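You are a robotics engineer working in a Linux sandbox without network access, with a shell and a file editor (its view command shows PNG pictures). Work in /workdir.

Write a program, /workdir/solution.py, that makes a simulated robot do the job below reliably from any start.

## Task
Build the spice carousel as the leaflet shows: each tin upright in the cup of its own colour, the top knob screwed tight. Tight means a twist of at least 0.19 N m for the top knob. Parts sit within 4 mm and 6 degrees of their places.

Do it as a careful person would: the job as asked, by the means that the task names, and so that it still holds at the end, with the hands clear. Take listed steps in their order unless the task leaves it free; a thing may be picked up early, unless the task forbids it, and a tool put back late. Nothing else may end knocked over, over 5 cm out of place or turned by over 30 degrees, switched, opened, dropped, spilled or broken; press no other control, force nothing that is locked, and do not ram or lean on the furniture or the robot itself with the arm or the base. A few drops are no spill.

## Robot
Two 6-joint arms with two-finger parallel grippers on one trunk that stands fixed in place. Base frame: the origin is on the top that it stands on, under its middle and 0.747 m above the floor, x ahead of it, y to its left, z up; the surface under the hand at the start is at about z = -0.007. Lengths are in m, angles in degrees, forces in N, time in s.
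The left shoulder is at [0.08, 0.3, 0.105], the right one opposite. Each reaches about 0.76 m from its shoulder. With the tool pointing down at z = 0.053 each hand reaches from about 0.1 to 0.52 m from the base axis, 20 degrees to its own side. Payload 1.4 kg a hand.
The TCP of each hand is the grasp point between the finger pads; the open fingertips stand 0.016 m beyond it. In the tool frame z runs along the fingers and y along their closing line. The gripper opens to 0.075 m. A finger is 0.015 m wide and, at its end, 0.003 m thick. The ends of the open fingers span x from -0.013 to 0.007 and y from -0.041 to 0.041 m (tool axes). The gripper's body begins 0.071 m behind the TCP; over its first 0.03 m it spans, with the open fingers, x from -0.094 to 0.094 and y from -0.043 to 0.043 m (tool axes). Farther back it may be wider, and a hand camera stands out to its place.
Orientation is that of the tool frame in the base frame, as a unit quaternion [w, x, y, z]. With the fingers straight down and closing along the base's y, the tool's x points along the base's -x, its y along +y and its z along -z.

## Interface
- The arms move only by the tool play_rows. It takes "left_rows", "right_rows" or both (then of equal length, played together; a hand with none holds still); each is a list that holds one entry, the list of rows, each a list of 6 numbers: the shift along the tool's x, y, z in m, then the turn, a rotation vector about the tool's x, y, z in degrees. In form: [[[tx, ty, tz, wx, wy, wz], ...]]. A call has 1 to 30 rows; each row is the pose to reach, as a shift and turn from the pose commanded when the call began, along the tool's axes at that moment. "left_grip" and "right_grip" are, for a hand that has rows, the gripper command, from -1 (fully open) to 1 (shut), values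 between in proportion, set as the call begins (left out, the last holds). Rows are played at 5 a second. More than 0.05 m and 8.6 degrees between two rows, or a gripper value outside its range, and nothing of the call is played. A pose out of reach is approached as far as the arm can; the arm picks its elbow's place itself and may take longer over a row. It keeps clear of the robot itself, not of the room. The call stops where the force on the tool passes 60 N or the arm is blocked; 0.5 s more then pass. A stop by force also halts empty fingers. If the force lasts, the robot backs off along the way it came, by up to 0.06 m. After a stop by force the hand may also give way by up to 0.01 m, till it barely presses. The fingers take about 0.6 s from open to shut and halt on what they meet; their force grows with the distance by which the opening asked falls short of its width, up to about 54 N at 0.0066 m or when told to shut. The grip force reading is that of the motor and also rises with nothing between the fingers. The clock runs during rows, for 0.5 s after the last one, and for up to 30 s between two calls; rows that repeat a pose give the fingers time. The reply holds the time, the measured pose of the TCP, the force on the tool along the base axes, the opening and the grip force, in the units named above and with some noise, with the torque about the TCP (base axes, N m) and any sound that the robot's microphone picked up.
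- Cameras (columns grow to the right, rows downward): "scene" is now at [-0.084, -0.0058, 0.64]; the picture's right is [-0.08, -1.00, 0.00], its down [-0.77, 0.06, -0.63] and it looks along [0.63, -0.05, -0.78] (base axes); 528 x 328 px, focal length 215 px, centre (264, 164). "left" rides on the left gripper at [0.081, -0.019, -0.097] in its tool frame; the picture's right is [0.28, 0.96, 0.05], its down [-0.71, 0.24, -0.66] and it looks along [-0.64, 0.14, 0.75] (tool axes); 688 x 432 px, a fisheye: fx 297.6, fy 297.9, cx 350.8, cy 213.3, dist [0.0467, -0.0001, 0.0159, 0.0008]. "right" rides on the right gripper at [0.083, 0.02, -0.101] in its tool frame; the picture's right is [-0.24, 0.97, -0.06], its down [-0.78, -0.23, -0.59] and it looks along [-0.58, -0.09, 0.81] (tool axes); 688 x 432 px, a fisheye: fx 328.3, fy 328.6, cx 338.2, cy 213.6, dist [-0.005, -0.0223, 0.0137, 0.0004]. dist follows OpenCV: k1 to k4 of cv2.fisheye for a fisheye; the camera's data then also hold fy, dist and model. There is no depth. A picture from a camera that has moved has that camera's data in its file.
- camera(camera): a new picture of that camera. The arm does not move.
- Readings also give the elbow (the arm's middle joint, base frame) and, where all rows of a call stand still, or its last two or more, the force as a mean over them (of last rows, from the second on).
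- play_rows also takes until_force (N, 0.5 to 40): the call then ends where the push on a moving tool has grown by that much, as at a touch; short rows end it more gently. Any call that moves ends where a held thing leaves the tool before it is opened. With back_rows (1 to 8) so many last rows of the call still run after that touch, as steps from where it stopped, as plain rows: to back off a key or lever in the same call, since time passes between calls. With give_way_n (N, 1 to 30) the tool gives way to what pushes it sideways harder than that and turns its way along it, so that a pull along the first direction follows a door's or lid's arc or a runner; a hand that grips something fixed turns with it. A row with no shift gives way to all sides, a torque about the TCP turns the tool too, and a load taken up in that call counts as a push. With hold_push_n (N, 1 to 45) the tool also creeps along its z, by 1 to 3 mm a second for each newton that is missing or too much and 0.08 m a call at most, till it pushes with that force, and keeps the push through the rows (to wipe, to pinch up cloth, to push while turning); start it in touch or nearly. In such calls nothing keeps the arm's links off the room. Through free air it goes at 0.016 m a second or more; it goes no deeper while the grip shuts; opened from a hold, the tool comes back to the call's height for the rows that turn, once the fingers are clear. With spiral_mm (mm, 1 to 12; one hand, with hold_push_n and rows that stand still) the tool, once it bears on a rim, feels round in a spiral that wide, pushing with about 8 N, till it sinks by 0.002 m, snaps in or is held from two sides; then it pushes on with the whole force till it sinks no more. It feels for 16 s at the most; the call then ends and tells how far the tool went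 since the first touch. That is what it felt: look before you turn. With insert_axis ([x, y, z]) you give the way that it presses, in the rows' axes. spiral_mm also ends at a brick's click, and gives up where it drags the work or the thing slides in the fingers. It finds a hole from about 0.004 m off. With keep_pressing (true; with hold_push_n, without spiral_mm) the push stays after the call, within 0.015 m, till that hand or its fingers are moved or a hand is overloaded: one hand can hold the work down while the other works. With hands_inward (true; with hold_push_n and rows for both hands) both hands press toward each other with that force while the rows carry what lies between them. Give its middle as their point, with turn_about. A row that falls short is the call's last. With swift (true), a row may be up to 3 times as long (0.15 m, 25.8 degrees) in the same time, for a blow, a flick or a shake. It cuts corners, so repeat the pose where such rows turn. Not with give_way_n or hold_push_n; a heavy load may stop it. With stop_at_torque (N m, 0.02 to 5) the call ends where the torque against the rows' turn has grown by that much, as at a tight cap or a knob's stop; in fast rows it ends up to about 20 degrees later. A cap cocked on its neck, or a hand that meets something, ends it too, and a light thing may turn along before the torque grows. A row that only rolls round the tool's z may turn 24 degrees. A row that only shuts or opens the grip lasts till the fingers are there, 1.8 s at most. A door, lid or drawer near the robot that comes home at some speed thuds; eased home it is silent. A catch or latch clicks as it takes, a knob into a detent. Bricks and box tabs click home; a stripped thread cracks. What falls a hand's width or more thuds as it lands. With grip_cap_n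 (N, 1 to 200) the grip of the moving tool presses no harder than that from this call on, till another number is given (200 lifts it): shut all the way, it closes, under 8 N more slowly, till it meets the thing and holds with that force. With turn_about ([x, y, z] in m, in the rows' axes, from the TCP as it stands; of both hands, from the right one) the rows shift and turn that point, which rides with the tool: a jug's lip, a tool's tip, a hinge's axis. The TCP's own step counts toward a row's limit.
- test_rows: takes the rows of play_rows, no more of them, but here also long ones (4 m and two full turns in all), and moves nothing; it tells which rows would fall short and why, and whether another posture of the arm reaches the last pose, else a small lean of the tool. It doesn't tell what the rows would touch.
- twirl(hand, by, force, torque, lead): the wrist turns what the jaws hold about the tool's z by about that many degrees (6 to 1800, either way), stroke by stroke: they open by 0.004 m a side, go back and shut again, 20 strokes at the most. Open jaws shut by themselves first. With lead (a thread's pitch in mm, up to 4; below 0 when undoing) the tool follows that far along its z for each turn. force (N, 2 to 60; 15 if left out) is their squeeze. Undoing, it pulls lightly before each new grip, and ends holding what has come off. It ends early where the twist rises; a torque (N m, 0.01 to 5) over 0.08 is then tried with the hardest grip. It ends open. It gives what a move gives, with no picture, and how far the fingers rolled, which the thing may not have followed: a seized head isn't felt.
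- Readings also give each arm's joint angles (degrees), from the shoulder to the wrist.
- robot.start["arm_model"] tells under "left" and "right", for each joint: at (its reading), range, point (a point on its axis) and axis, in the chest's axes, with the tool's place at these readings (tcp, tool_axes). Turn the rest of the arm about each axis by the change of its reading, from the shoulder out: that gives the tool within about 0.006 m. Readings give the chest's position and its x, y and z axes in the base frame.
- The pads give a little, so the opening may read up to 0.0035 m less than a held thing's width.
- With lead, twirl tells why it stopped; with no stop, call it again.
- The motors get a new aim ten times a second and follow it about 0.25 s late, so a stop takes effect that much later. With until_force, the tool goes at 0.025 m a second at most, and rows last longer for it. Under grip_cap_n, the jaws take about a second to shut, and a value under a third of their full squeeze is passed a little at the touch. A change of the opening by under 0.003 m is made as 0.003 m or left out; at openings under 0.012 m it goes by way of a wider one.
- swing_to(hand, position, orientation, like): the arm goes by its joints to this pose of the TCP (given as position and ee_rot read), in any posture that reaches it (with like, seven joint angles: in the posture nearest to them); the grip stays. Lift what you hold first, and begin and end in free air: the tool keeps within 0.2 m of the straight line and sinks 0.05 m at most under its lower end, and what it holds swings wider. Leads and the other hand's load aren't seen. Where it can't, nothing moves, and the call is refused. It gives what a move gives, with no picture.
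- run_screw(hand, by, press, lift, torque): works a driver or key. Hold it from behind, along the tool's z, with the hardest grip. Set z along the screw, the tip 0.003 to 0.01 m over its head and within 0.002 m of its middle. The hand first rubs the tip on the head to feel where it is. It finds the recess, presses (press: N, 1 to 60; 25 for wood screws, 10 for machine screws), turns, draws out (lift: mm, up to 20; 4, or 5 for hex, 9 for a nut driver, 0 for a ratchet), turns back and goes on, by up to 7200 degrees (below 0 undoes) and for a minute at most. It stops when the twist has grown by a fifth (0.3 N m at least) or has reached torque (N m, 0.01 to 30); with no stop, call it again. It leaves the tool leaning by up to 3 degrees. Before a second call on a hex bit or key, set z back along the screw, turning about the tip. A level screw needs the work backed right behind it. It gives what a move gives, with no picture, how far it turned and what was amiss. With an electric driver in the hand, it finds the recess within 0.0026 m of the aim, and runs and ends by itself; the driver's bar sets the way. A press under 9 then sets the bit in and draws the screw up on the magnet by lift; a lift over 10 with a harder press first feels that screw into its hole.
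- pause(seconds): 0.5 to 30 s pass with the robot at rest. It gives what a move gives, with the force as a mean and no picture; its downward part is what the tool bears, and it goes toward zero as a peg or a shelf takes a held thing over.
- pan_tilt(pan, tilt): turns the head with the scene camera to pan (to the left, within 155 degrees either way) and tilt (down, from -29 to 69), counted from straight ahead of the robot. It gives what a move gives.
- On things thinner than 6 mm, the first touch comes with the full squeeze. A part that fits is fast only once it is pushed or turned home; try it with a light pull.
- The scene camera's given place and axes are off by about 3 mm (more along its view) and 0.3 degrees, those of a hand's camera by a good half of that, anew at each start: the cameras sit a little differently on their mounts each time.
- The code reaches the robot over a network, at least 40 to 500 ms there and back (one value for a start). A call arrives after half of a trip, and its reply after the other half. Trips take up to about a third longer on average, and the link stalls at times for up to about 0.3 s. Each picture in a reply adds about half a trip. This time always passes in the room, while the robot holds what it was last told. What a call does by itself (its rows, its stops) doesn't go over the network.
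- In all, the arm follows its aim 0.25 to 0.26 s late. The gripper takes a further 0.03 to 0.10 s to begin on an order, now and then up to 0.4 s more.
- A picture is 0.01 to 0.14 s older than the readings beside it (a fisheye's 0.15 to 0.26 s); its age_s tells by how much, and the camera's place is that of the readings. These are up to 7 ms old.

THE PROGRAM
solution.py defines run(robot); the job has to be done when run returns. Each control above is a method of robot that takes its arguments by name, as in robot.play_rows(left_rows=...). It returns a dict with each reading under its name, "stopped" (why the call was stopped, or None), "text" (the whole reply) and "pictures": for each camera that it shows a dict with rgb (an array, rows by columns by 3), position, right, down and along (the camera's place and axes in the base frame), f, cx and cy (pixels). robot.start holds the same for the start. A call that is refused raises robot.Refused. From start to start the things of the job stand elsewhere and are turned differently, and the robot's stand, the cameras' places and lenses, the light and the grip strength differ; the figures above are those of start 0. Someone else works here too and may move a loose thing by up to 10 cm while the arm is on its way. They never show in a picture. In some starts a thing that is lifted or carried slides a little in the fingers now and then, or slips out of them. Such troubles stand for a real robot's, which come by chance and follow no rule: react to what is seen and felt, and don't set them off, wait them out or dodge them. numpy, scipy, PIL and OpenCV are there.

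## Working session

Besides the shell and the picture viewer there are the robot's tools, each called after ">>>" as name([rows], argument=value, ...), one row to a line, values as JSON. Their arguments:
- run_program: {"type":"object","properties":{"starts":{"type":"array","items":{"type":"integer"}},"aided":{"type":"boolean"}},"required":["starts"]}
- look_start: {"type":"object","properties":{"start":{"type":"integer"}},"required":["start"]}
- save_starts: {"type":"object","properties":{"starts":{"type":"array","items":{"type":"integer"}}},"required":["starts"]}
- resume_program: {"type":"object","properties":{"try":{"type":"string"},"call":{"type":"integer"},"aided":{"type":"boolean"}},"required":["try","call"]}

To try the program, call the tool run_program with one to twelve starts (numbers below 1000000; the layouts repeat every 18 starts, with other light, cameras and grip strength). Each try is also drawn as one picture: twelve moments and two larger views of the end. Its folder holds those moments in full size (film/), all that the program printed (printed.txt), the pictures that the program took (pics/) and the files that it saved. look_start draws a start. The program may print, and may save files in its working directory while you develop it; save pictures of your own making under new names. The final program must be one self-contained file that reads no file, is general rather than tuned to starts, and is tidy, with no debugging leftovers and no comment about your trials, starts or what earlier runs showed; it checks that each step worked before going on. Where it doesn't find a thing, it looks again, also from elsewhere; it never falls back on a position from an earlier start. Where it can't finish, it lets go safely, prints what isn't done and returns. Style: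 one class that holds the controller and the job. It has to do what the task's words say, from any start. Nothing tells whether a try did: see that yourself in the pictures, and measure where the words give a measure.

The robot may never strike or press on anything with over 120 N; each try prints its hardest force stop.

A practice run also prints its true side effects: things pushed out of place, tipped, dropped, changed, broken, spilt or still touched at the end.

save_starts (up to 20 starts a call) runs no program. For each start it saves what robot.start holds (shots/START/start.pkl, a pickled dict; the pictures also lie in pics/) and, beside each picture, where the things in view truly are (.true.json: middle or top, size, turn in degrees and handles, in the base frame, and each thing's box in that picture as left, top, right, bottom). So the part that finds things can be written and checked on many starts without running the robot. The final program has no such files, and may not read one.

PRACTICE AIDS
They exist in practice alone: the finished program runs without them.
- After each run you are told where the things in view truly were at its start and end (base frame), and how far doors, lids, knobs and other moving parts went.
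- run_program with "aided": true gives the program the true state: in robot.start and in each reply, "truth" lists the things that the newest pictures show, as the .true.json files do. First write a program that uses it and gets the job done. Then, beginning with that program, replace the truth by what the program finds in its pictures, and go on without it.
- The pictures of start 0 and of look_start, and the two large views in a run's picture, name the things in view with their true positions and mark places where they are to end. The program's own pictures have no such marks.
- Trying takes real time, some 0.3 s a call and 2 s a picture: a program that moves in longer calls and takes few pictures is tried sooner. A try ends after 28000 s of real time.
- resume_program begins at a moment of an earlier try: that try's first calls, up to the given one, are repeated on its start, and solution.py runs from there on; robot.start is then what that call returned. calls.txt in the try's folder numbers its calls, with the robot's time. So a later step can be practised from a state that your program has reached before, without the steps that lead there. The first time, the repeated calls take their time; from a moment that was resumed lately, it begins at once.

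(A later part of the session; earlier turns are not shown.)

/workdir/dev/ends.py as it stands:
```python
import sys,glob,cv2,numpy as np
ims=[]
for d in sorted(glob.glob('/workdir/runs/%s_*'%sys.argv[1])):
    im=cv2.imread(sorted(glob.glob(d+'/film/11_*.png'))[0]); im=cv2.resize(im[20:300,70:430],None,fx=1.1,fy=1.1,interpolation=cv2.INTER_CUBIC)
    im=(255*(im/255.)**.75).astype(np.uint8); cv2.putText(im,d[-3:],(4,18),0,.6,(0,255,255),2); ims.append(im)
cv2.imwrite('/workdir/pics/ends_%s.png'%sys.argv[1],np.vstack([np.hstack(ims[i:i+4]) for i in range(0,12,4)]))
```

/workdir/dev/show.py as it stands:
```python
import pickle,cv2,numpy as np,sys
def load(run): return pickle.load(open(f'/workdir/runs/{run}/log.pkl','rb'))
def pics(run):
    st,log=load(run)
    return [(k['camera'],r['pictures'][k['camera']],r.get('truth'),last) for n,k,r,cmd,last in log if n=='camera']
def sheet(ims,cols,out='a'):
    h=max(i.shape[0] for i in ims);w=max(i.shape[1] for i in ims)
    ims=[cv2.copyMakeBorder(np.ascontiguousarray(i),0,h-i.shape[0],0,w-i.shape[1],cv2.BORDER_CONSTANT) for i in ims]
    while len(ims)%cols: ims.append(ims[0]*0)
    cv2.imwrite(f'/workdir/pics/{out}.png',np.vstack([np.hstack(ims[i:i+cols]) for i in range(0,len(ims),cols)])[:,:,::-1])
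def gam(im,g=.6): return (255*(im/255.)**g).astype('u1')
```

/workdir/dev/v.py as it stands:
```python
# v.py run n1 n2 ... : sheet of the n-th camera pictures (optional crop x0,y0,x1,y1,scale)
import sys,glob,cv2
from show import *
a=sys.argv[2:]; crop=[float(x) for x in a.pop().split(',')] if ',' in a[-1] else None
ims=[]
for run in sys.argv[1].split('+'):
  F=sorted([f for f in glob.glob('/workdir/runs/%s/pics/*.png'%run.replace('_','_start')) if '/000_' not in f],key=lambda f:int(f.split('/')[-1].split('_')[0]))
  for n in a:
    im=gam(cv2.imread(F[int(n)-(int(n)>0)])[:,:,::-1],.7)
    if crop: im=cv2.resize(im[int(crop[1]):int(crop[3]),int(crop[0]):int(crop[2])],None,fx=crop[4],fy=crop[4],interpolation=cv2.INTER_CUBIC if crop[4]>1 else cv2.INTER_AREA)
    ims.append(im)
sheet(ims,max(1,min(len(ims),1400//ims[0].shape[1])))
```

View /workdir/pics/ends_062.png

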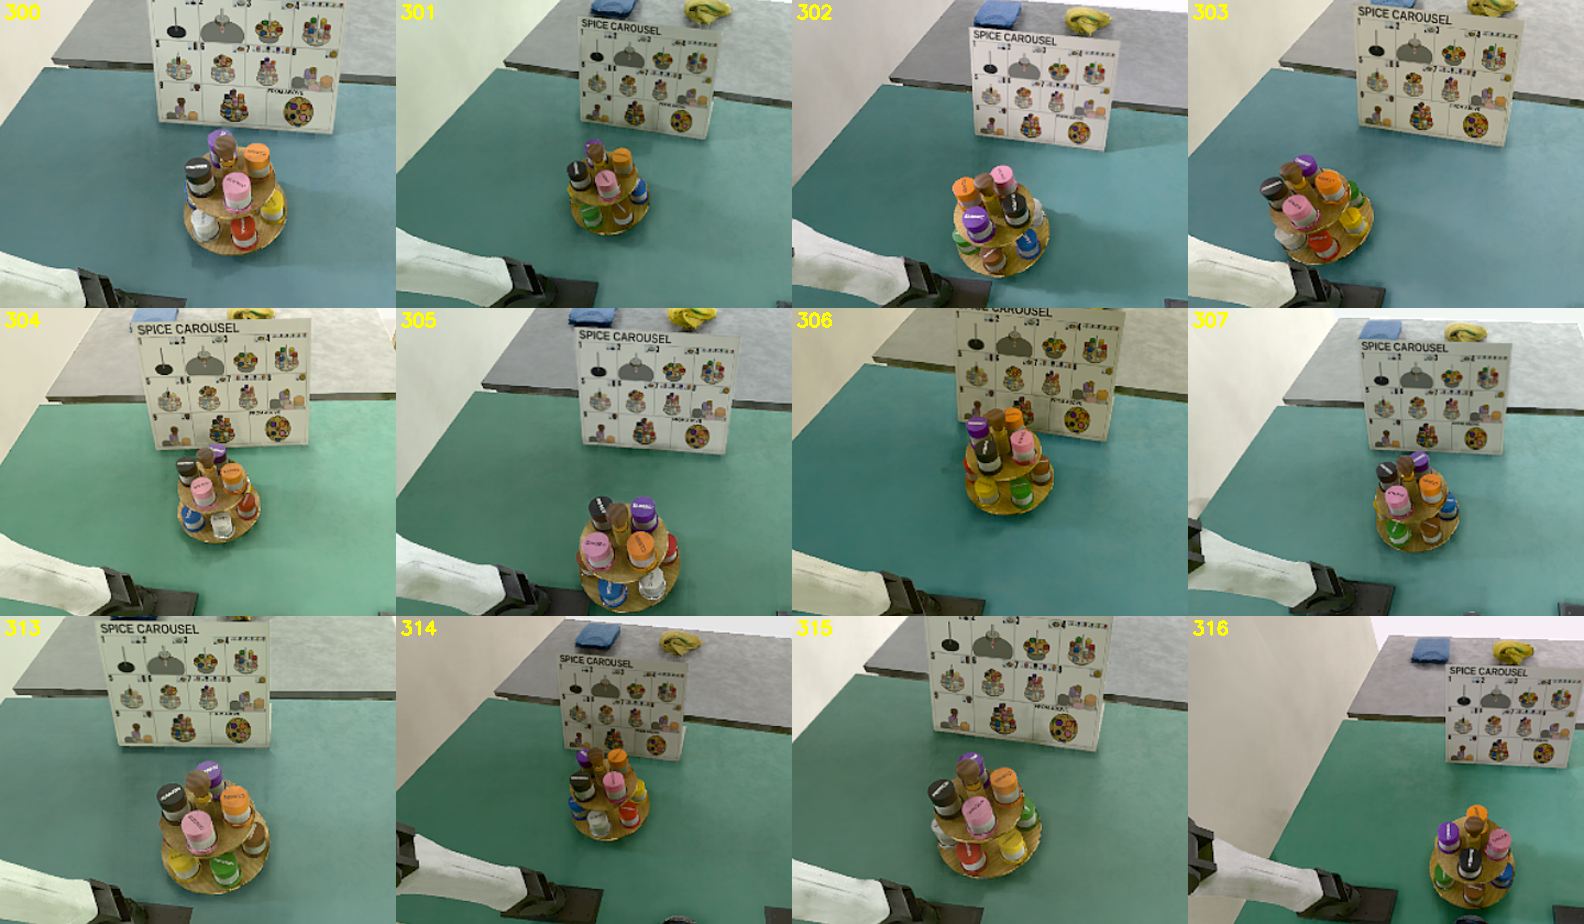

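>>> run_program(starts=[317,326,327,328,329,330,335,344,345,346,347,348])

```text
start 317: the program ran to its end; ended at 1411 s after 759 calls; force stops 0; side effects: none; picture: runs/063_start317/film.png
truly, at the start (base frame, m): carousel base middle [0.272, 0.117, 0.092], turned -94.0 degrees; ball race middle [0.513, 0.041, -0.003], turned 137.0 degrees; paprika tin middle [0.487, 0.138, 0.018], turned 178.0 degrees; turmeric tin middle [0.253, -0.167, 0.018], turned 160.0 degrees; oregano tin middle [0.477, -0.04, 0.018], turned 119.0 degrees; cinnamon tin middle [0.523, -0.165, 0.018], turned 169.0 degrees; poppy tin middle [0.4, -0.103, 0.018], turned 83.0 degrees; garlic tin middle [0.33, -0.057, 0.018], turned 162.0 degrees; large turntable middle [0.212, 0.493, 0.009], turned 17.0 degrees; cumin tin middle [0.153, -0.214, 0.018], turned 52.0 degrees; sumac tin middle [0.342, -0.404, 0.018], turned -30.0 degrees; pepper tin middle [0.423, 0.169, 0.018], turned 134.0 degrees; ginger tin middle [0.431, -0.184, 0.018], turned 126.0 degrees; small turntable middle [0.451, 0.345, 0.019], turned -90.0 degrees; spacer column middle [0.43, 0.002, 0.019], turned 100.0 degrees; brass collar middle [0.186, -0.049, -0.003], turned 176.0 degrees
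truly, at the end (base frame, m): paprika tin middle [0.254, 0.045, 0.054], turned 150.0 degrees; cinnamon tin middle [0.29, 0.188, 0.054], turned -160.0 degrees; poppy tin middle [0.219, 0.168, 0.054], turned 103.0 degrees; garlic tin middle [0.202, 0.096, 0.054], turned 143.0 degrees; large turntable middle [0.272, 0.116, 0.038], turned -134.0 degrees; cumin tin middle [0.269, 0.066, 0.144], turned 24.0 degrees; sumac tin middle [0.322, 0.114, 0.144], turned 10.0 degrees; pepper tin middle [0.275, 0.167, 0.144], turned 145.0 degrees; ginger tin middle [0.222, 0.119, 0.144], turned 125.0 degrees; small turntable middle [0.272, 0.116, 0.139], turned -138.0 degrees; brass collar middle [0.272, 0.117, 0.173], turned 155.0 degrees; top knob middle [0.272, 0.117, 0.198], turned 120.0 degrees
The carousel is built. The knob was tightened with 0.61 N m.

start 326: the program ran to its end; ended at 1752 s after 934 calls; force stops 0; side effects: none; picture: runs/063_start326/film.png
truly, at the start (base frame, m): carousel base middle [0.326, 0.165, 0.096], turned -75.0 degrees; paprika tin middle [0.389, -0.085, 0.02], turned 47.0 degrees; turmeric tin middle [0.396, 0.051, 0.02], turned 82.0 degrees; oregano tin middle [0.313, 0.002, 0.02], turned 18.0 degrees; cinnamon tin middle [0.306, -0.358, 0.02], turned -129.0 degrees; poppy tin middle [0.222, -0.049, 0.02], turned -39.0 degrees; garlic tin middle [0.555, -0.15, 0.02], turned 161.0 degrees; large turntable middle [0.303, 0.607, 0.011], turned -172.0 degrees; cumin tin middle [0.111, 0.01, 0.02], turned -36.0 degrees; sumac tin middle [0.25, -0.117, 0.02], turned 59.0 degrees; pepper tin middle [0.11, -0.151, 0.02], turned 19.0 degrees; ginger tin middle [0.474, -0.262, 0.02], turned -118.0 degrees; small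 turntable middle [0.405, 0.362, 0.021], turned -77.0 degrees; spacer column middle [0.457, -0.192, 0.021], turned -61.0 degrees; brass collar middle [0.464, -0.07, -0.001], turned -91.0 degrees; top knob middle [0.356, -0.169, 0.01], turned -63.0 degrees
truly, at the end (base frame, m): paprika tin middle [0.271, 0.218, 0.057], turned 140.0 degrees; turmeric tin middle [0.253, 0.146, 0.057], turned 62.0 degrees; oregano tin middle [0.306, 0.092, 0.057], turned 48.0 degrees; cinnamon tin middle [0.379, 0.111, 0.057], turned -70.0 degrees; large turntable middle [0.326, 0.165, 0.041], turned 105.0 degrees; cumin tin middle [0.343, 0.116, 0.15], turned 25.0 degrees; sumac tin middle [0.375, 0.182, 0.15], turned 135.0 degrees; pepper tin middle [0.309, 0.213, 0.15], turned 68.0 degrees; ginger tin middle [0.277, 0.148, 0.15], turned -98.0 degrees; small turntable middle [0.326, 0.165, 0.144], turned -116.0 degrees; brass collar middle [0.326, 0.165, 0.179], turned -71.0 degrees; top knob middle [0.326, 0.165, 0.205], turned 72.0 degrees
Trying again: no hand can reach the ball race
Trying again: no hand can reach the ball race
Trying again: the hand can't get to the ball race
Trying again: a pose was out of reach
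Trying again: stopped in row 7 (left hand): the held thing left the tool; the commanded pose is now the measured one
Trying again: the large turntable is not in the hand
The carousel is built. The knob was tightened with 0.46 N m.

start 327: the program ran to its end; ended at 1991 s after 848 calls; force stops 0; side effects: none; picture: runs/063_start327/film.png
truly, at the start (base frame, m): carousel base middle [0.227, 0.171, 0.093], turned -30.0 degrees; ball race middle [0.359, 0.007, 0.002], turned -15.0 degrees; paprika tin middle [0.532, -0.203, 0.022], turned -21.0 degrees; turmeric tin middle [0.489, -0.279, 0.022], turned -132.0 degrees; oregano tin middle [0.367, 0.067, 0.022], turned -75.0 degrees; cinnamon tin middle [0.455, 0.003, 0.022], turned 67.0 degrees; poppy tin middle [0.4, -0.175, 0.022], turned 127.0 degrees; garlic tin middle [0.164, -0.453, 0.022], turned -42.0 degrees; large turntable middle [0.274, 0.438, 0.013], turned -114.0 degrees; cumin tin middle [0.366, -0.281, 0.022], turned 57.0 degrees; sumac tin middle [0.144, 0.011, 0.022], turned 52.0 degrees; pepper tin middle [0.208, -0.253, 0.022], turned 95.0 degrees; ginger tin middle [0.434, -0.108, 0.022], turned -7.0 degrees; small turntable middle [0.417, 0.222, 0.023], turned -84.0 degrees; spacer column middle [0.486, -0.099, 0.023], turned -87.0 degrees; brass collar middle [0.21, -0.168, 0.002], turned 163.0 degrees
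truly, at the end (base frame, m): paprika tin middle [0.163, 0.202, 0.056], turned 37.0 degrees; turmeric tin middle [0.168, 0.13, 0.056], turned -82.0 degrees; oregano tin middle [0.232, 0.099, 0.056], turned -35.0 degrees; garlic tin middle [0.222, 0.243, 0.056], turned 95.0 degrees; large turntable middle [0.227, 0.171, 0.042], turned 124.0 degrees; cumin tin middle [0.244, 0.126, 0.144], turned 137.0 degrees; sumac tin middle [0.273, 0.19, 0.144], turned 142.0 degrees; pepper tin middle [0.21, 0.216, 0.144], turned 115.0 degrees; ginger tin middle [0.183, 0.154, 0.144], turned -7.0 degrees; small turntable middle [0.227, 0.171, 0.139], turned -114.0 degrees; brass collar middle [0.227, 0.171, 0.171], turned 127.0 degrees; top knob middle [0.227, 0.172, 0.195], turned 120.0 degrees
Trying again: the turmeric is not where it was
The carousel is built. The knob was tightened with 0.48 N m.

start 328: the program ran to its end; ended at 1737 s after 834 calls; force stops 0; side effects: none; picture: runs/063_start328/film.png
truly, at the start (base frame, m): carousel base middle [0.305, 0.115, 0.096], turned -90.0 degrees; ball race middle [0.191, 0.282, 0.004], turned 55.0 degrees; paprika tin middle [0.201, -0.359, 0.024], turned 139.0 degrees; turmeric tin middle [0.424, -0.133, 0.024], turned -13.0 degrees; oregano tin middle [0.149, 0.005, 0.024], turned -15.0 degrees; cinnamon tin middle [0.326, -0.005, 0.024], turned 77.0 degrees; poppy tin middle [0.339, -0.239, 0.024], turned 109.0 degrees; garlic tin middle [0.426, 0.013, 0.024], turned 44.0 degrees; large turntable middle [0.241, 0.54, 0.015], turned 79.0 degrees; cumin tin middle [0.471, -0.199, 0.024], turned -45.0 degrees; sumac tin middle [0.18, 0.1, 0.024], turned 63.0 degrees; pepper tin middle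 [0.489, -0.055, 0.024], turned -10.0 degrees; ginger tin middle [0.25, -0.067, 0.024], turned -168.0 degrees; small turntable middle [0.425, 0.281, 0.025], turned -77.0 degrees; spacer column middle [0.237, -0.179, 0.025], turned 25.0 degrees; brass collar middle [0.429, 0.158, 0.004], turned -48.0 degrees
truly, at the end (base frame, m): turmeric tin middle [0.279, 0.231, 0.059], turned -34.0 degrees; oregano tin middle [0.214, 0.201, 0.059], turned -26.0 degrees; cinnamon tin middle [0.206, 0.13, 0.059], turned 66.0 degrees; poppy tin middle [0.265, 0.087, 0.059], turned 138.0 degrees; large turntable middle [0.272, 0.159, 0.044], turned -6.0 degrees; cumin tin middle [0.306, 0.125, 0.146], turned 44.0 degrees; sumac tin middle [0.306, 0.193, 0.146], turned 153.0 degrees; pepper tin middle [0.238, 0.195, 0.146], turned -30.0 degrees; ginger tin middle [0.237, 0.125, 0.146], turned -169.0 degrees; small turntable middle [0.272, 0.159, 0.141], turned -91.0 degrees; brass collar middle [0.272, 0.16, 0.174], turned -37.0 degrees; top knob middle [0.272, 0.159, 0.198], turned 13.0 degrees
Trying again: something has been moved
The carousel is built. The knob was tightened with 0.38 N m.

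start 329: the program ran to its end; ended at 1605 s after 771 calls; force stops 0; side effects: none; picture: runs/063_start329/film.png
truly, at the start (base frame, m): carousel base middle [0.177, 0.093, 0.095], turned 135.0 degrees; ball race middle [0.482, 0.056, 0.0], turned -156.0 degrees; paprika tin middle [0.38, -0.253, 0.021], turned 10.0 degrees; turmeric tin middle [0.182, -0.471, 0.021], turned -47.0 degrees; oregano tin middle [0.37, -0.163, 0.021], turned 121.0 degrees; cinnamon tin middle [0.291, -0.15, 0.021], turned -83.0 degrees; poppy tin middle [0.276, -0.223, 0.021], turned 53.0 degrees; garlic tin middle [0.176, -0.075, 0.021], turned 95.0 degrees; large turntable middle [0.362, 0.428, 0.012], turned -166.0 degrees; cumin tin middle [0.549, -0.266, 0.021], turned 136.0 degrees; sumac tin middle [0.416, -0.395, 0.021], turned -142.0 degrees; pepper tin middle [0.467, -0.116, 0.021], turned 129.0 degrees; ginger tin middle [0.159, -0.23, 0.021], turned 25.0 degrees; small turntable middle [0.438, 0.183, 0.022], turned -98.0 degrees; spacer column middle [0.322, -0.09, 0.022], turned 92.0 degrees; brass collar middle [0.312, -0.002, 0.0], turned 18.0 degrees
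truly, at the end (base frame, m): carousel base middle [0.183, 0.088, 0.095], turned 147.0 degrees; paprika tin middle [0.154, 0.157, 0.057], turned 81.0 degrees; turmeric tin middle [0.108, 0.098, 0.057], turned 84.0 degrees; oregano tin middle [0.136, 0.028, 0.057], turned -116.0 degrees; cinnamon tin middle [0.21, 0.019, 0.057], turned -83.0 degrees; garlic tin middle [0.228, 0.147, 0.057], turned 126.0 degrees; large turntable middle [0.183, 0.088, 0.041], turned 82.0 degrees; cumin tin middle [0.172, 0.038, 0.148], turned -173.0 degrees; sumac tin middle [0.232, 0.078, 0.148], turned 0.0 degrees; pepper tin middle [0.193, 0.138, 0.148], turned -170.0 degrees; ginger tin middle [0.133, 0.098, 0.148], turned 86.0 degrees; small turntable middle [0.183, 0.088, 0.143], turned -147.0 degrees; brass collar middle [0.183, 0.088, 0.176], turned 78.0 degrees; top knob middle [0.183, 0.088, 0.202], turned 72.0 degrees
The carousel is built. The knob was tightened with 0.52 N m.

start 330: the program ran to its end; ended at 1586 s after 853 calls; force stops 0; side effects: none; picture: runs/063_start330/film.png
truly, at the start (base frame, m): carousel base middle [0.288, 0.184, 0.099], turned -54.0 degrees; ball race middle [0.509, 0.23, 0.004], turned 105.0 degrees; paprika tin middle [0.44, 0.18, 0.026], turned -72.0 degrees; turmeric tin middle [0.518, -0.018, 0.026], turned 52.0 degrees; oregano tin middle [0.324, -0.085, 0.026], turned -132.0 degrees; cinnamon tin middle [0.268, 0.011, 0.026], turned -3.0 degrees; poppy tin middle [0.482, 0.069, 0.026], turned 174.0 degrees; garlic tin middle [0.582, -0.039, 0.026], turned 136.0 degrees; large turntable middle [0.162, 0.509, 0.016], turned -120.0 degrees; cumin tin middle [0.113, 0.184, 0.026], turned -49.0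 degrees; sumac tin middle [0.437, 0.267, 0.026], turned -26.0 degrees; pepper tin middle [0.176, -0.102, 0.026], turned -10.0 degrees; ginger tin middle [0.321, -0.175, 0.026], turned 78.0 degrees; small turntable middle [0.422, 0.445, 0.026], turned 2.0 degrees; spacer column middle [0.398, -0.081, 0.026], turned 46.0 degrees; brass collar middle [0.34, 0.017, 0.004], turned 159.0 degrees
truly, at the end (base frame, m): turmeric tin middle [0.246, 0.245, 0.061], turned 125.0 degrees; oregano tin middle [0.217, 0.178, 0.061], turned -160.0 degrees; cinnamon tin middle [0.26, 0.119, 0.061], turned 0.0 degrees; poppy tin middle [0.333, 0.127, 0.061], turned 177.0 degrees; large turntable middle [0.29, 0.186, 0.046], turned 36.0 degrees; cumin tin middle [0.339, 0.18, 0.152], turned -40.0 degrees; sumac tin middle [0.295, 0.235, 0.152], turned -58.0 degrees; pepper tin middle [0.24, 0.191, 0.152], turned 29.0 degrees; ginger tin middle [0.283, 0.136, 0.152], turned 137.0 degrees; small turntable middle [0.29, 0.185, 0.146], turned -51.0 degrees; brass collar middle [0.29, 0.186, 0.18], turned 134.0 degrees; top knob middle [0.29, 0.186, 0.205], turned 50.0 degrees
Trying again: something has been moved
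Trying again: stopped in row 7 (left hand): the held thing left the tool; the commanded pose is now the measured one
Trying again: the large turntable is not in the hand
Trying again: stopped in row 8 (left hand): the held thing left the tool; the commanded pose is now the measured one
Trying again: the large turntable is not in the hand
The carousel is built. The knob was tightened with 0.49 N m.

start 335: the program ran to its end; ended at 1501 s after 820 calls; force stops 0; side effects: none; picture: runs/063_start335/film.png
truly, at the start (base frame, m): carousel base middle [0.272, 0.117, 0.092], turned -94.0 degrees; ball race middle [0.513, 0.041, -0.003], turned 137.0 degrees; paprika tin middle [0.487, 0.138, 0.018], turned 178.0 degrees; turmeric tin middle [0.253, -0.167, 0.018], turned 160.0 degrees; oregano tin middle [0.477, -0.04, 0.018], turned 119.0 degrees; cinnamon tin middle [0.523, -0.165, 0.018], turned 169.0 degrees; poppy tin middle [0.4, -0.103, 0.018], turned 83.0 degrees; garlic tin middle [0.33, -0.057, 0.018], turned 162.0 degrees; large turntable middle [0.212, 0.493, 0.009], turned 17.0 degrees; cumin tin middle [0.153, -0.214, 0.018], turned 52.0 degrees; sumac tin middle [0.342, -0.404, 0.018], turned -30.0 degrees; pepper tin middle [0.423, 0.169, 0.018], turned 134.0 degrees; ginger tin middle [0.431, -0.184, 0.018], turned 126.0 degrees; small turntable middle [0.451, 0.345, 0.019], turned -90.0 degrees; spacer column middle [0.43, 0.002, 0.019], turned 100.0 degrees; brass collar middle [0.186, -0.049, -0.003], turned 176.0 degrees
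truly, at the end (base frame, m): paprika tin middle [0.245, 0.04, 0.054], turned 139.0 degrees; cinnamon tin middle [0.286, 0.183, 0.054], turned -162.0 degrees; poppy tin middle [0.214, 0.165, 0.054], turned 93.0 degrees; garlic tin middle [0.193, 0.094, 0.054], turned -138.0 degrees; large turntable middle [0.266, 0.112, 0.038], turned -136.0 degrees; cumin tin middle [0.259, 0.063, 0.144], turned 12.0 degrees; sumac tin middle [0.316, 0.106, 0.144], turned 10.0 degrees; pepper tin middle [0.272, 0.162, 0.144], turned 114.0 degrees; ginger tin middle [0.217, 0.119, 0.144], turned 122.0 degrees; small turntable middle [0.266, 0.112, 0.139], turned -143.0 degrees; spacer column middle [0.267, 0.111, 0.084], turned 122.0 degrees; brass collar middle [0.266, 0.112, 0.173], turned 127.0 degrees; top knob middle [0.266, 0.112, 0.198], turned 106.0 degrees
Trying again: the ball race is not where it was
Trying again: stopped in row 6 (right hand): the held thing left the tool; the commanded pose is now the measured one
Trying again: the turmeric is not in the hand
The carousel is built. The knob was tightened with 0.40 N m.

start 344: the program ran to its end; ended at 2177 s after 1033 calls; force stops 0; side effects: none; picture: runs/063_start344/film.png
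truly, at the start (base frame, m): carousel base middle [0.326, 0.165, 0.096], turned -75.0 degrees; paprika tin middle [0.389, -0.085, 0.02], turned 47.0 degrees; turmeric tin middle [0.396, 0.051, 0.02], turned 82.0 degrees; oregano tin middle [0.313, 0.002, 0.02], turned 18.0 degrees; cinnamon tin middle [0.306, -0.358, 0.02], turned -129.0 degrees; poppy tin middle [0.222, -0.049, 0.02], turned -39.0 degrees; garlic tin middle [0.555, -0.15, 0.02], turned 161.0 degrees; large turntable middle [0.303, 0.607, 0.011], turned -172.0 degrees; cumin tin middle [0.111, 0.01, 0.02], turned -36.0 degrees; sumac tin middle [0.25, -0.117, 0.02], turned 59.0 degrees; pepper tin middle [0.11, -0.151, 0.02], turned 19.0 degrees; ginger tin middle [0.474, -0.262, 0.02], turned -118.0 degrees; small turntable middle [0.405, 0.362, 0.021], turned -77.0 degrees; spacer column middle [0.457, -0.192, 0.021], turned -61.0 degrees; brass collar middle [0.464, -0.07, -0.001], turned -91.0 degrees; top knob middle [0.356, -0.169, 0.01], turned -63.0 degrees
truly, at the end (base frame, m): paprika tin middle [0.262, 0.212, 0.057], turned 146.0 degrees; turmeric tin middle [0.254, 0.137, 0.057], turned 83.0 degrees; oregano tin middle [0.314, 0.091, 0.057], turned 58.0 degrees; garlic tin middle [0.332, 0.242, 0.057], turned -139.0 degrees; large turntable middle [0.324, 0.166, 0.041], turned 113.0 degrees; cumin tin middle [0.361, 0.13, 0.15], turned 64.0 degrees; sumac tin middle [0.359, 0.203, 0.15], turned 139.0 degrees; pepper tin middle [0.286, 0.202, 0.15], turned 88.0 degrees; ginger tin middle [0.288, 0.128, 0.15], turned -68.0 degrees; small turntable middle [0.324, 0.166, 0.145], turned -89.0 degrees; brass collar middle [0.324, 0.166, 0.179], turned -42.0 degrees; top knob middle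 [0.324, 0.166, 0.205], turned 85.0 degrees
Trying again: no hand can reach the ball race
Trying again: no hand can reach the ball race
Trying again: no hand can reach the ball race
Trying again: a pose was out of reach
Trying again: a pose was out of reach
Trying again: the hand can't get to the ball race
Trying again: a pose was out of reach
Trying again: stopped in row 8 (right hand): the held thing left the tool; the commanded pose is now the measured one
Trying again: the cinnamon is not in the hand
Trying again: the cinnamon is not where it was
Trying again: stopped in row 7 (left hand): the held thing left the tool; the commanded pose is now the measured one
Trying again: the turmeric is not in the hand
Trying again: stopped in row 6 (left hand): the held thing left the tool; the commanded pose is now the measured one
Trying again: the small turntable is not in the hand
The carousel is built. The knob was tightened with 0.43 N m.

start 345: the program ran to its end; ended at 1916 s after 867 calls; force stops 0; side effects: none; picture: runs/063_start345/film.png
truly, at the start (base frame, m): carousel base middle [0.227, 0.171, 0.093], turned -30.0 degrees; ball race middle [0.359, 0.007, 0.002], turned -15.0 degrees; paprika tin middle [0.532, -0.203, 0.022], turned -21.0 degrees; turmeric tin middle [0.489, -0.279, 0.022], turned -132.0 degrees; oregano tin middle [0.367, 0.067, 0.022], turned -75.0 degrees; cinnamon tin middle [0.455, 0.003, 0.022], turned 67.0 degrees; poppy tin middle [0.4, -0.175, 0.022], turned 127.0 degrees; garlic tin middle [0.164, -0.453, 0.022], turned -42.0 degrees; large turntable middle [0.274, 0.438, 0.013], turned -114.0 degrees; cumin tin middle [0.366, -0.281, 0.022], turned 57.0 degrees; sumac tin middle [0.144,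 0.011, 0.022], turned 52.0 degrees; pepper tin middle [0.208, -0.253, 0.022], turned 95.0 degrees; ginger tin middle [0.434, -0.108, 0.022], turned -7.0 degrees; small turntable middle [0.417, 0.222, 0.023], turned -84.0 degrees; spacer column middle [0.486, -0.099, 0.023], turned -87.0 degrees; brass collar middle [0.21, -0.168, 0.002], turned 163.0 degrees
truly, at the end (base frame, m): paprika tin middle [0.224, 0.101, 0.056], turned 49.0 degrees; oregano tin middle [0.272, 0.215, 0.056], turned -84.0 degrees; cinnamon tin middle [0.207, 0.243, 0.056], turned 36.0 degrees; poppy tin middle [0.15, 0.2, 0.056], turned 178.0 degrees; garlic tin middle [0.159, 0.128, 0.056], turned 159.0 degrees; large turntable middle [0.216, 0.172, 0.042], turned -113.0 degrees; cumin tin middle [0.263, 0.156, 0.144], turned 167.0 degrees; sumac tin middle [0.232, 0.218, 0.144], turned 63.0 degrees; pepper tin middle [0.17, 0.187, 0.144], turned 125.0 degrees; ginger tin middle [0.202, 0.126, 0.144], turned 35.0 degrees; small turntable middle [0.217, 0.172, 0.139], turned -63.0 degrees; brass collar middle [0.217, 0.172, 0.171], turned 176.0 degrees; top knob middle [0.216, 0.171, 0.195], turned 126.0 degrees
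Trying again: the hand can't get to the ball race
The carousel is built. The knob was tightened with 0.47 N m.

start 346: the program ran to its end; ended at 1817 s after 960 calls; force stops 0; side effects: none; picture: runs/063_start346/film.png
truly, at the start (base frame, m): carousel base middle [0.305, 0.115, 0.096], turned -90.0 degrees; ball race middle [0.191, 0.282, 0.004], turned 55.0 degrees; paprika tin middle [0.201, -0.359, 0.024], turned 139.0 degrees; turmeric tin middle [0.424, -0.133, 0.024], turned -13.0 degrees; oregano tin middle [0.149, 0.005, 0.024], turned -15.0 degrees; cinnamon tin middle [0.326, -0.005, 0.024], turned 77.0 degrees; poppy tin middle [0.339, -0.239, 0.024], turned 109.0 degrees; garlic tin middle [0.426, 0.013, 0.024], turned 44.0 degrees; large turntable middle [0.241, 0.54, 0.015], turned 79.0 degrees; cumin tin middle [0.471, -0.199, 0.024], turned -45.0 degrees; sumac tin middle [0.18, 0.1, 0.024], turned 63.0 degrees; pepper tin middle [0.489, -0.055, 0.024], turned -10.0 degrees; ginger tin middle [0.25, -0.067, 0.024], turned -168.0 degrees; small turntable middle [0.425, 0.281, 0.025], turned -77.0 degrees; spacer column middle [0.237, -0.179, 0.025], turned 25.0 degrees; brass collar middle [0.429, 0.158, 0.004], turned -48.0 degrees
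truly, at the end (base frame, m): turmeric tin middle [0.317, 0.186, 0.059], turned -25.0 degrees; oregano tin middle [0.25, 0.159, 0.059], turned -36.0 degrees; cinnamon tin middle [0.239, 0.089, 0.059], turned 64.0 degrees; poppy tin middle [0.295, 0.045, 0.059], turned 138.0 degrees; large turntable middle [0.305, 0.115, 0.044], turned -8.0 degrees; cumin tin middle [0.32, 0.069, 0.146], turned 26.0 degrees; sumac tin middle [0.352, 0.13, 0.146], turned 145.0 degrees; pepper tin middle [0.291, 0.161, 0.146], turned -19.0 degrees; ginger tin middle [0.26, 0.101, 0.146], turned -96.0 degrees; small turntable middle [0.306, 0.115, 0.141], turned -118.0 degrees; brass collar middle [0.305, 0.115, 0.174], turned -48.0 degrees; top knob middle [0.306, 0.115, 0.198], turned 4.0 degrees
Trying again: stopped in row 7 (right hand): the held thing left the tool; the commanded pose is now the measured one
Trying again: the paprika is not in the hand
The carousel is built. The knob was tightened with 0.47 N m.

start 347: the program ran to its end; ended at 1372 s after 772 calls; force stops 0; side effects: none; picture: runs/063_start347/film.png
truly, at the start (base frame, m): carousel base middle [0.177, 0.093, 0.095], turned 135.0 degrees; ball race middle [0.482, 0.056, 0.0], turned -156.0 degrees; paprika tin middle [0.38, -0.253, 0.021], turned 10.0 degrees; turmeric tin middle [0.182, -0.471, 0.021], turned -47.0 degrees; oregano tin middle [0.37, -0.163, 0.021], turned 121.0 degrees; cinnamon tin middle [0.291, -0.15, 0.021], turned -83.0 degrees; poppy tin middle [0.276, -0.223, 0.021], turned 53.0 degrees; garlic tin middle [0.176, -0.075, 0.021], turned 95.0 degrees; large turntable middle [0.362, 0.428, 0.012], turned -166.0 degrees; cumin tin middle [0.549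, -0.266, 0.021], turned 136.0 degrees; sumac tin middle [0.416, -0.395, 0.021], turned -142.0 degrees; pepper tin middle [0.467, -0.116, 0.021], turned 129.0 degrees; ginger tin middle [0.159, -0.23, 0.021], turned 25.0 degrees; small turntable middle [0.438, 0.183, 0.022], turned -98.0 degrees; spacer column middle [0.322, -0.09, 0.022], turned 92.0 degrees; brass collar middle [0.312, -0.002, 0.0], turned 18.0 degrees
truly, at the end (base frame, m): paprika tin middle [0.107, 0.071, 0.057], turned 96.0 degrees; turmeric tin middle [0.162, 0.02, 0.057], turned 2.0 degrees; cinnamon tin middle [0.248, 0.114, 0.057], turned -65.0 degrees; poppy tin middle [0.193, 0.165, 0.057], turned 143.0 degrees; garlic tin middle [0.123, 0.143, 0.057], turned 94.0 degrees; large turntable middle [0.178, 0.093, 0.041], turned 167.0 degrees; cumin tin middle [0.188, 0.044, 0.148], turned -171.0 degrees; sumac tin middle [0.227, 0.104, 0.148], turned -91.0 degrees; pepper tin middle [0.166, 0.143, 0.148], turned 176.0 degrees; ginger tin middle [0.121, 0.078, 0.15], turned 98.0 degrees; small turntable middle [0.178, 0.093, 0.143], turned -122.0 degrees; brass collar middle [0.177, 0.093, 0.176], turned 93.0 degrees; top knob middle [0.178, 0.093, 0.202], turned 65.0 degrees
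Trying again: the paprika is not where it was
The carousel is built. The knob was tightened with 0.45 N m.

start 348: the program ran to its end; ended at 1388 s after 736 calls; force stops 0; side effects: none; picture: runs/063_start348/film.png
truly, at the start (base frame, m): carousel base middle [0.288, 0.184, 0.099], turned -54.0 degrees; ball race middle [0.509, 0.23, 0.004], turned 105.0 degrees; paprika tin middle [0.44, 0.18, 0.026], turned -72.0 degrees; turmeric tin middle [0.518, -0.018, 0.026], turned 52.0 degrees; oregano tin middle [0.324, -0.085, 0.026], turned -132.0 degrees; cinnamon tin middle [0.268, 0.011, 0.026], turned -3.0 degrees; poppy tin middle [0.482, 0.069, 0.026], turned 174.0 degrees; garlic tin middle [0.582, -0.039, 0.026], turned 136.0 degrees; large turntable middle [0.162, 0.509, 0.016], turned -120.0 degrees; cumin tin middle [0.113, 0.184, 0.026], turned -49.0 degrees; sumac tin middle [0.437, 0.267, 0.026], turned -26.0 degrees; pepper tin middle [0.176, -0.102, 0.026], turned -10.0 degrees; ginger tin middle [0.321, -0.175, 0.026], turned 78.0 degrees; small turntable middle [0.422, 0.445, 0.026], turned 2.0 degrees; spacer column middle [0.398, -0.081, 0.026], turned 46.0 degrees; brass collar middle [0.34, 0.017, 0.004], turned 159.0 degrees
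truly, at the end (base frame, m): paprika tin middle [0.255, 0.25, 0.061], turned -31.0 degrees; turmeric tin middle [0.213, 0.189, 0.061], turned 102.0 degrees; oregano tin middle [0.247, 0.123, 0.061], turned -112.0 degrees; cinnamon tin middle [0.32, 0.119, 0.061], turned 6.0 degrees; large turntable middle [0.288, 0.185, 0.046], turned 86.0 degrees; cumin tin middle [0.338, 0.18, 0.152], turned -40.0 degrees; sumac tin middle [0.291, 0.235, 0.152], turned -56.0 degrees; pepper tin middle [0.237, 0.188, 0.152], turned 29.0 degrees; ginger tin middle [0.285, 0.134, 0.152], turned 128.0 degrees; small turntable middle [0.288, 0.184, 0.146], turned -49.0 degrees; brass collar middle [0.288, 0.184, 0.18], turned 138.0 degrees; top knob middle [0.288, 0.184, 0.205], turned 64.0 degrees
The carousel is built. The knob was tightened with 0.46 N m.
```

```bash
cd /workdir && python dev/ends.py 063 && ls runs/063_start347/pics | sort -n | tail -45 | tr '\n' ' '; ls runs/063_start347/film; grep -n camera runs/063_start347/calls.txt | tail -45 | awk '{printf "%s@%s ", $1,$2}'; tail -5 runs/063_start347/calls.txt
```

```text
669_right.png 676_right.json 676_right.png 682_right.json 682_right.png 688_right.json 688_right.png 694_right.json 694_right.png 701_right.json 701_right.png 707_right.json 707_right.png 713_right.json 713_right.png 720_right.json 720_right.png 727_right.json 727_right.png 733_right.json 733_right.png 739_right.json 739_right.png 745_right.json 745_right.png 786_right.json 786_right.png 789_scene.json 789_scene.png 791_right.json 791_right.png 793_scene.json 793_scene.png 795_right.json 795_right.png 798_scene.json 798_scene.png 801_scene.json 801_scene.png 803_left.json 803_left.png 805_scene.json 805_scene.png 807_left.json 807_left.png 00_0s.png
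01_80s.png
02_216s.png
03_357s.png
04_511s.png
05_635s.png
06_772s.png
07_845s.png
08_1000s.png
09_1234s.png
10_1356s.png
11_1372s.png
522:522@890.4 524:524@892.7 530:530@904.7 532:532@906.4 540:540@916.3 544:544@922.5 546:546@925.4 548:548@927.7 554:554@940.4 556:556@941.7 567:567@960.0 574:574@983.6 576:576@986.3 578:578@988.3 584:584@999.5 586:586@1000.8 598:598@1019.7 606:606@1036.4 612:612@1051.6 618:618@1064.6 624:624@1078.3 630:630@1091.9 636:636@1105.9 642:642@1119.5 648:648@1134.3 654:654@1148.6 660:660@1163.4 666:666@1177.0 672:672@1191.1 678:678@1205.5 685:685@1220.5 691:691@1234.6 697:697@1249.0 703:703@1262.6 709:709@1276.0 749:749@1322.7 752:752@1327.3 754:754@1328.8 756:756@1332.3 758:758@1334.2 761:761@1346.6 764:764@1356.2 766:766@1358.1 768:768@1360.0 770:770@1361.8 768 1360.0 s camera
769 1361.6 s play_rows
770 1361.8 s camera
771 1366.8 s play_rows
772 1371.6 s play_rows
```

View /workdir/runs/063_start347/film.png

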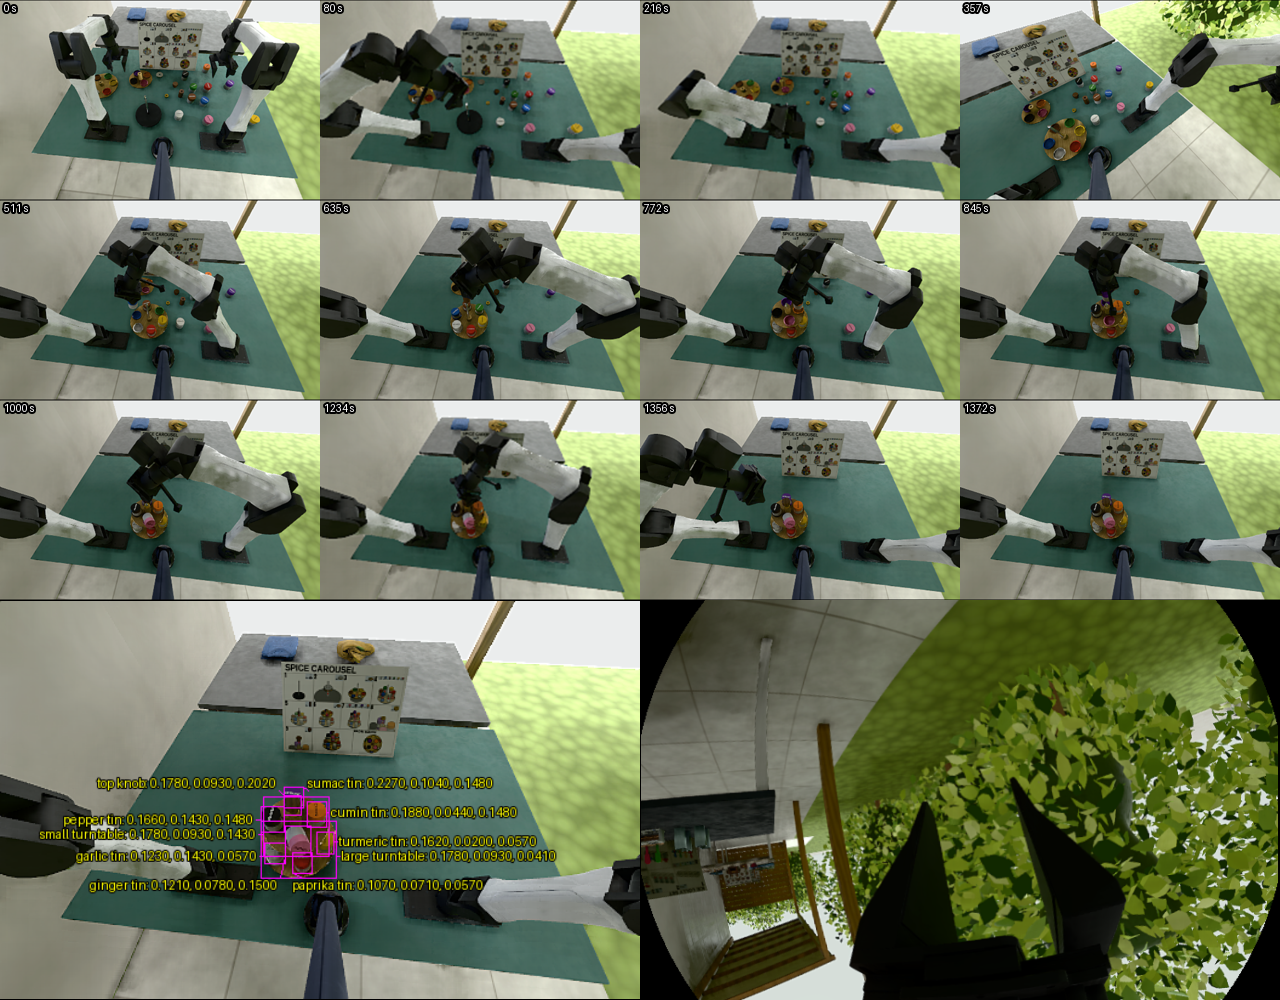

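```bash
cd /workdir && ls runs/063_start347/pics | grep png | sort -n | tail -50 | head -22 | tr '\n' ' '; sed -n 515,560p runs/063_start347/calls.txt | tr '\n' ';'; cd dev; OMP_NUM_THREADS=1 python v.py 063_347 -43 -42 -41 -40 -37 -35 -34 -10 -9 -8 -7 -6 -5 -4 -3 -1 0,0,688,432,0.5
```

```text
527_right.png 534_scene.png 536_right.png 543_right.png 552_scene.png 554_left.png 556_left.png 562_scene.png 564_left.png 572_left.png 576_scene.png 578_left.png 580_left.png 586_scene.png 588_left.png 599_left.png 606_scene.png 608_right.png 610_right.png 616_scene.png 618_right.png 630_right.png 515 867.7 s play_rows;516 872.5 s play_rows;517 877.5 s play_rows;518 882.6 s play_rows;519 887.6 s play_rows;520 887.7 s camera;521 890.3 s play_rows;522 890.4 s camera;523 892.6 s play_rows;524 892.7 s camera;525 894.4 s play_rows;526 895.9 s play_rows;527 897.5 s play_rows;528 899.7 s play_rows;529 904.6 s play_rows;530 904.7 s camera;531 906.2 s play_rows;532 906.4 s camera;533 908.0 s play_rows;534 909.2 s play_rows;535 910.4 s play_rows;536 912.3 s play_rows;537 913.6 s play_rows;538 914.4 s play_rows;539 916.2 s play_rows;540 916.3 s camera;541 917.8 s play_rows;542 918.9 s play_rows;543 922.4 s play_rows;544 922.5 s camera;545 925.2 s play_rows;546 925.4 s camera;547 927.5 s play_rows;548 927.7 s camera;549 929.4 s play_rows;550 930.8 s play_rows;551 932.6 s play_rows;552 934.8 s play_rows;553 940.3 s play_rows;554 940.4 s camera;555 941.6 s play_rows;556 941.7 s camera;557 943.2 s play_rows;558 944.4 s play_rows;559 945.6 s play_rows;560 946.7 s play_rows;
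```

View /workdir/pics/a.png

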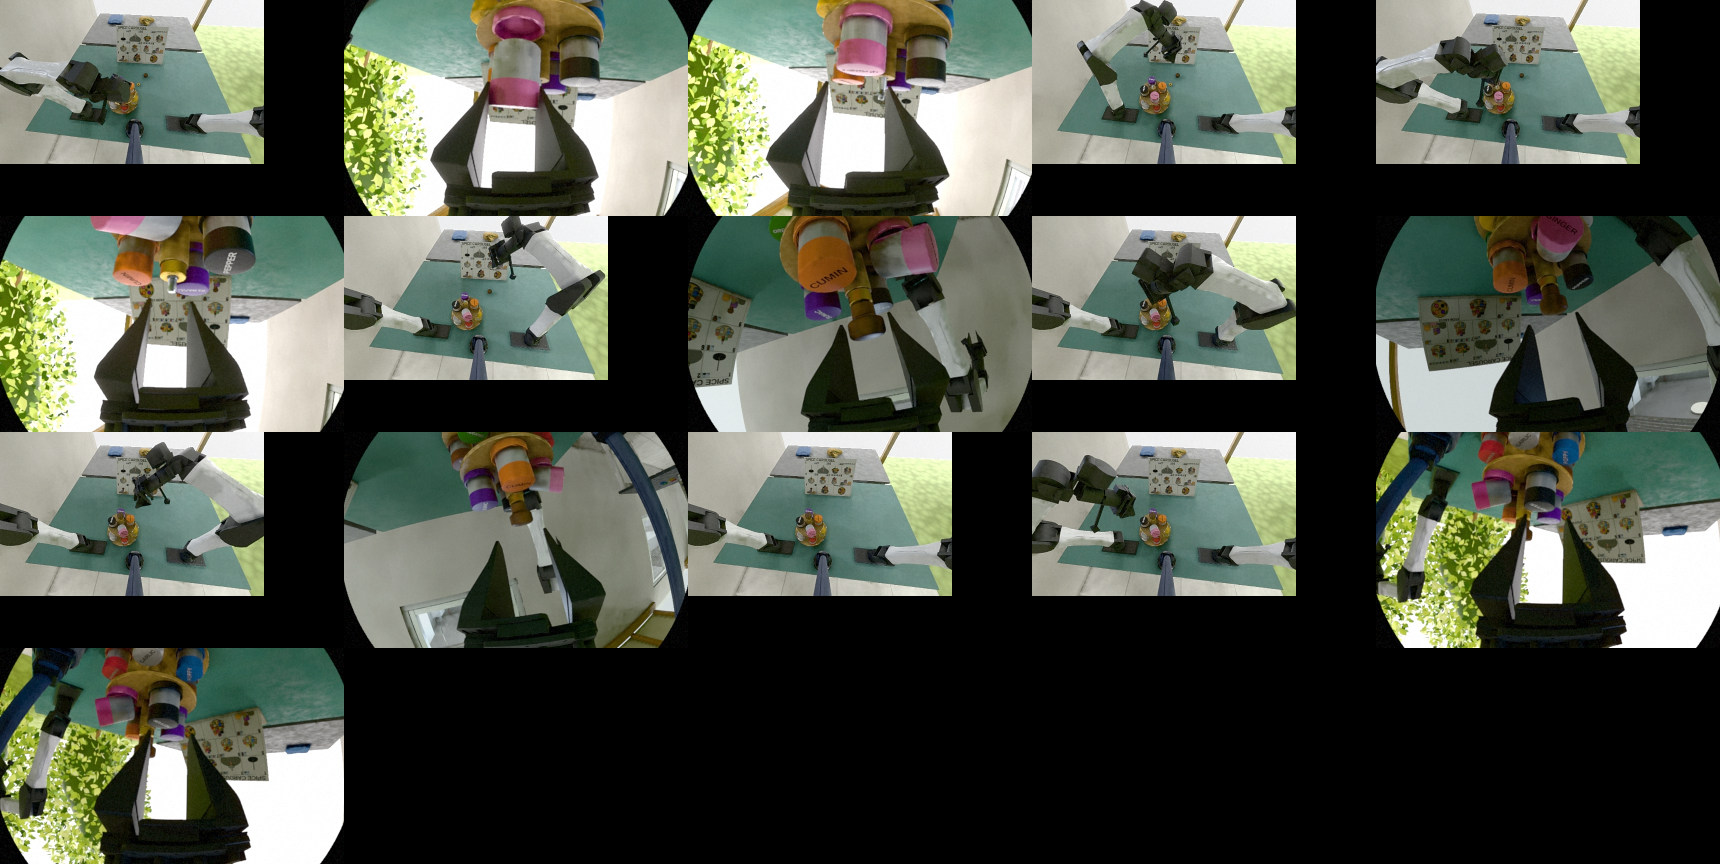

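```bash
cd /workdir && sed -n 553,575p runs/063_start347/calls.txt | tr '\n' ';'; cd dev; python - <<'E'
import cv2,numpy as np
from show import *
d='/workdir/runs/063_start347/pics/'
def L(n,c=None,k=1):
    im=gam(cv2.imread(d+n+'.png')[:,:,::-1],.6)
    if c: im=im[c[1]:c[3],c[0]:c[2]]
    return cv2.resize(im,(688,432),interpolation=cv2.INTER_CUBIC)
sheet([L('586_scene',(130,90,370,240)),L('588_left'),L('599_left'),L('606_scene',(130,90,370,240)),L('803_left'),L('807_left')],2)
E
```

```text
553 940.3 s play_rows;554 940.4 s camera;555 941.6 s play_rows;556 941.7 s camera;557 943.2 s play_rows;558 944.4 s play_rows;559 945.6 s play_rows;560 946.7 s play_rows;561 948.5 s play_rows;562 950.1 s play_rows;563 955.8 s play_rows;564 957.0 s play_rows;565 958.0 s play_rows;566 959.9 s play_rows;567 960.0 s camera;568 961.6 s play_rows;569 962.5 s play_rows;570 967.6 s play_rows;571 972.6 s play_rows;572 978.0 s play_rows;573 983.5 s play_rows;574 983.6 s camera;575 986.2 s play_rows;
```

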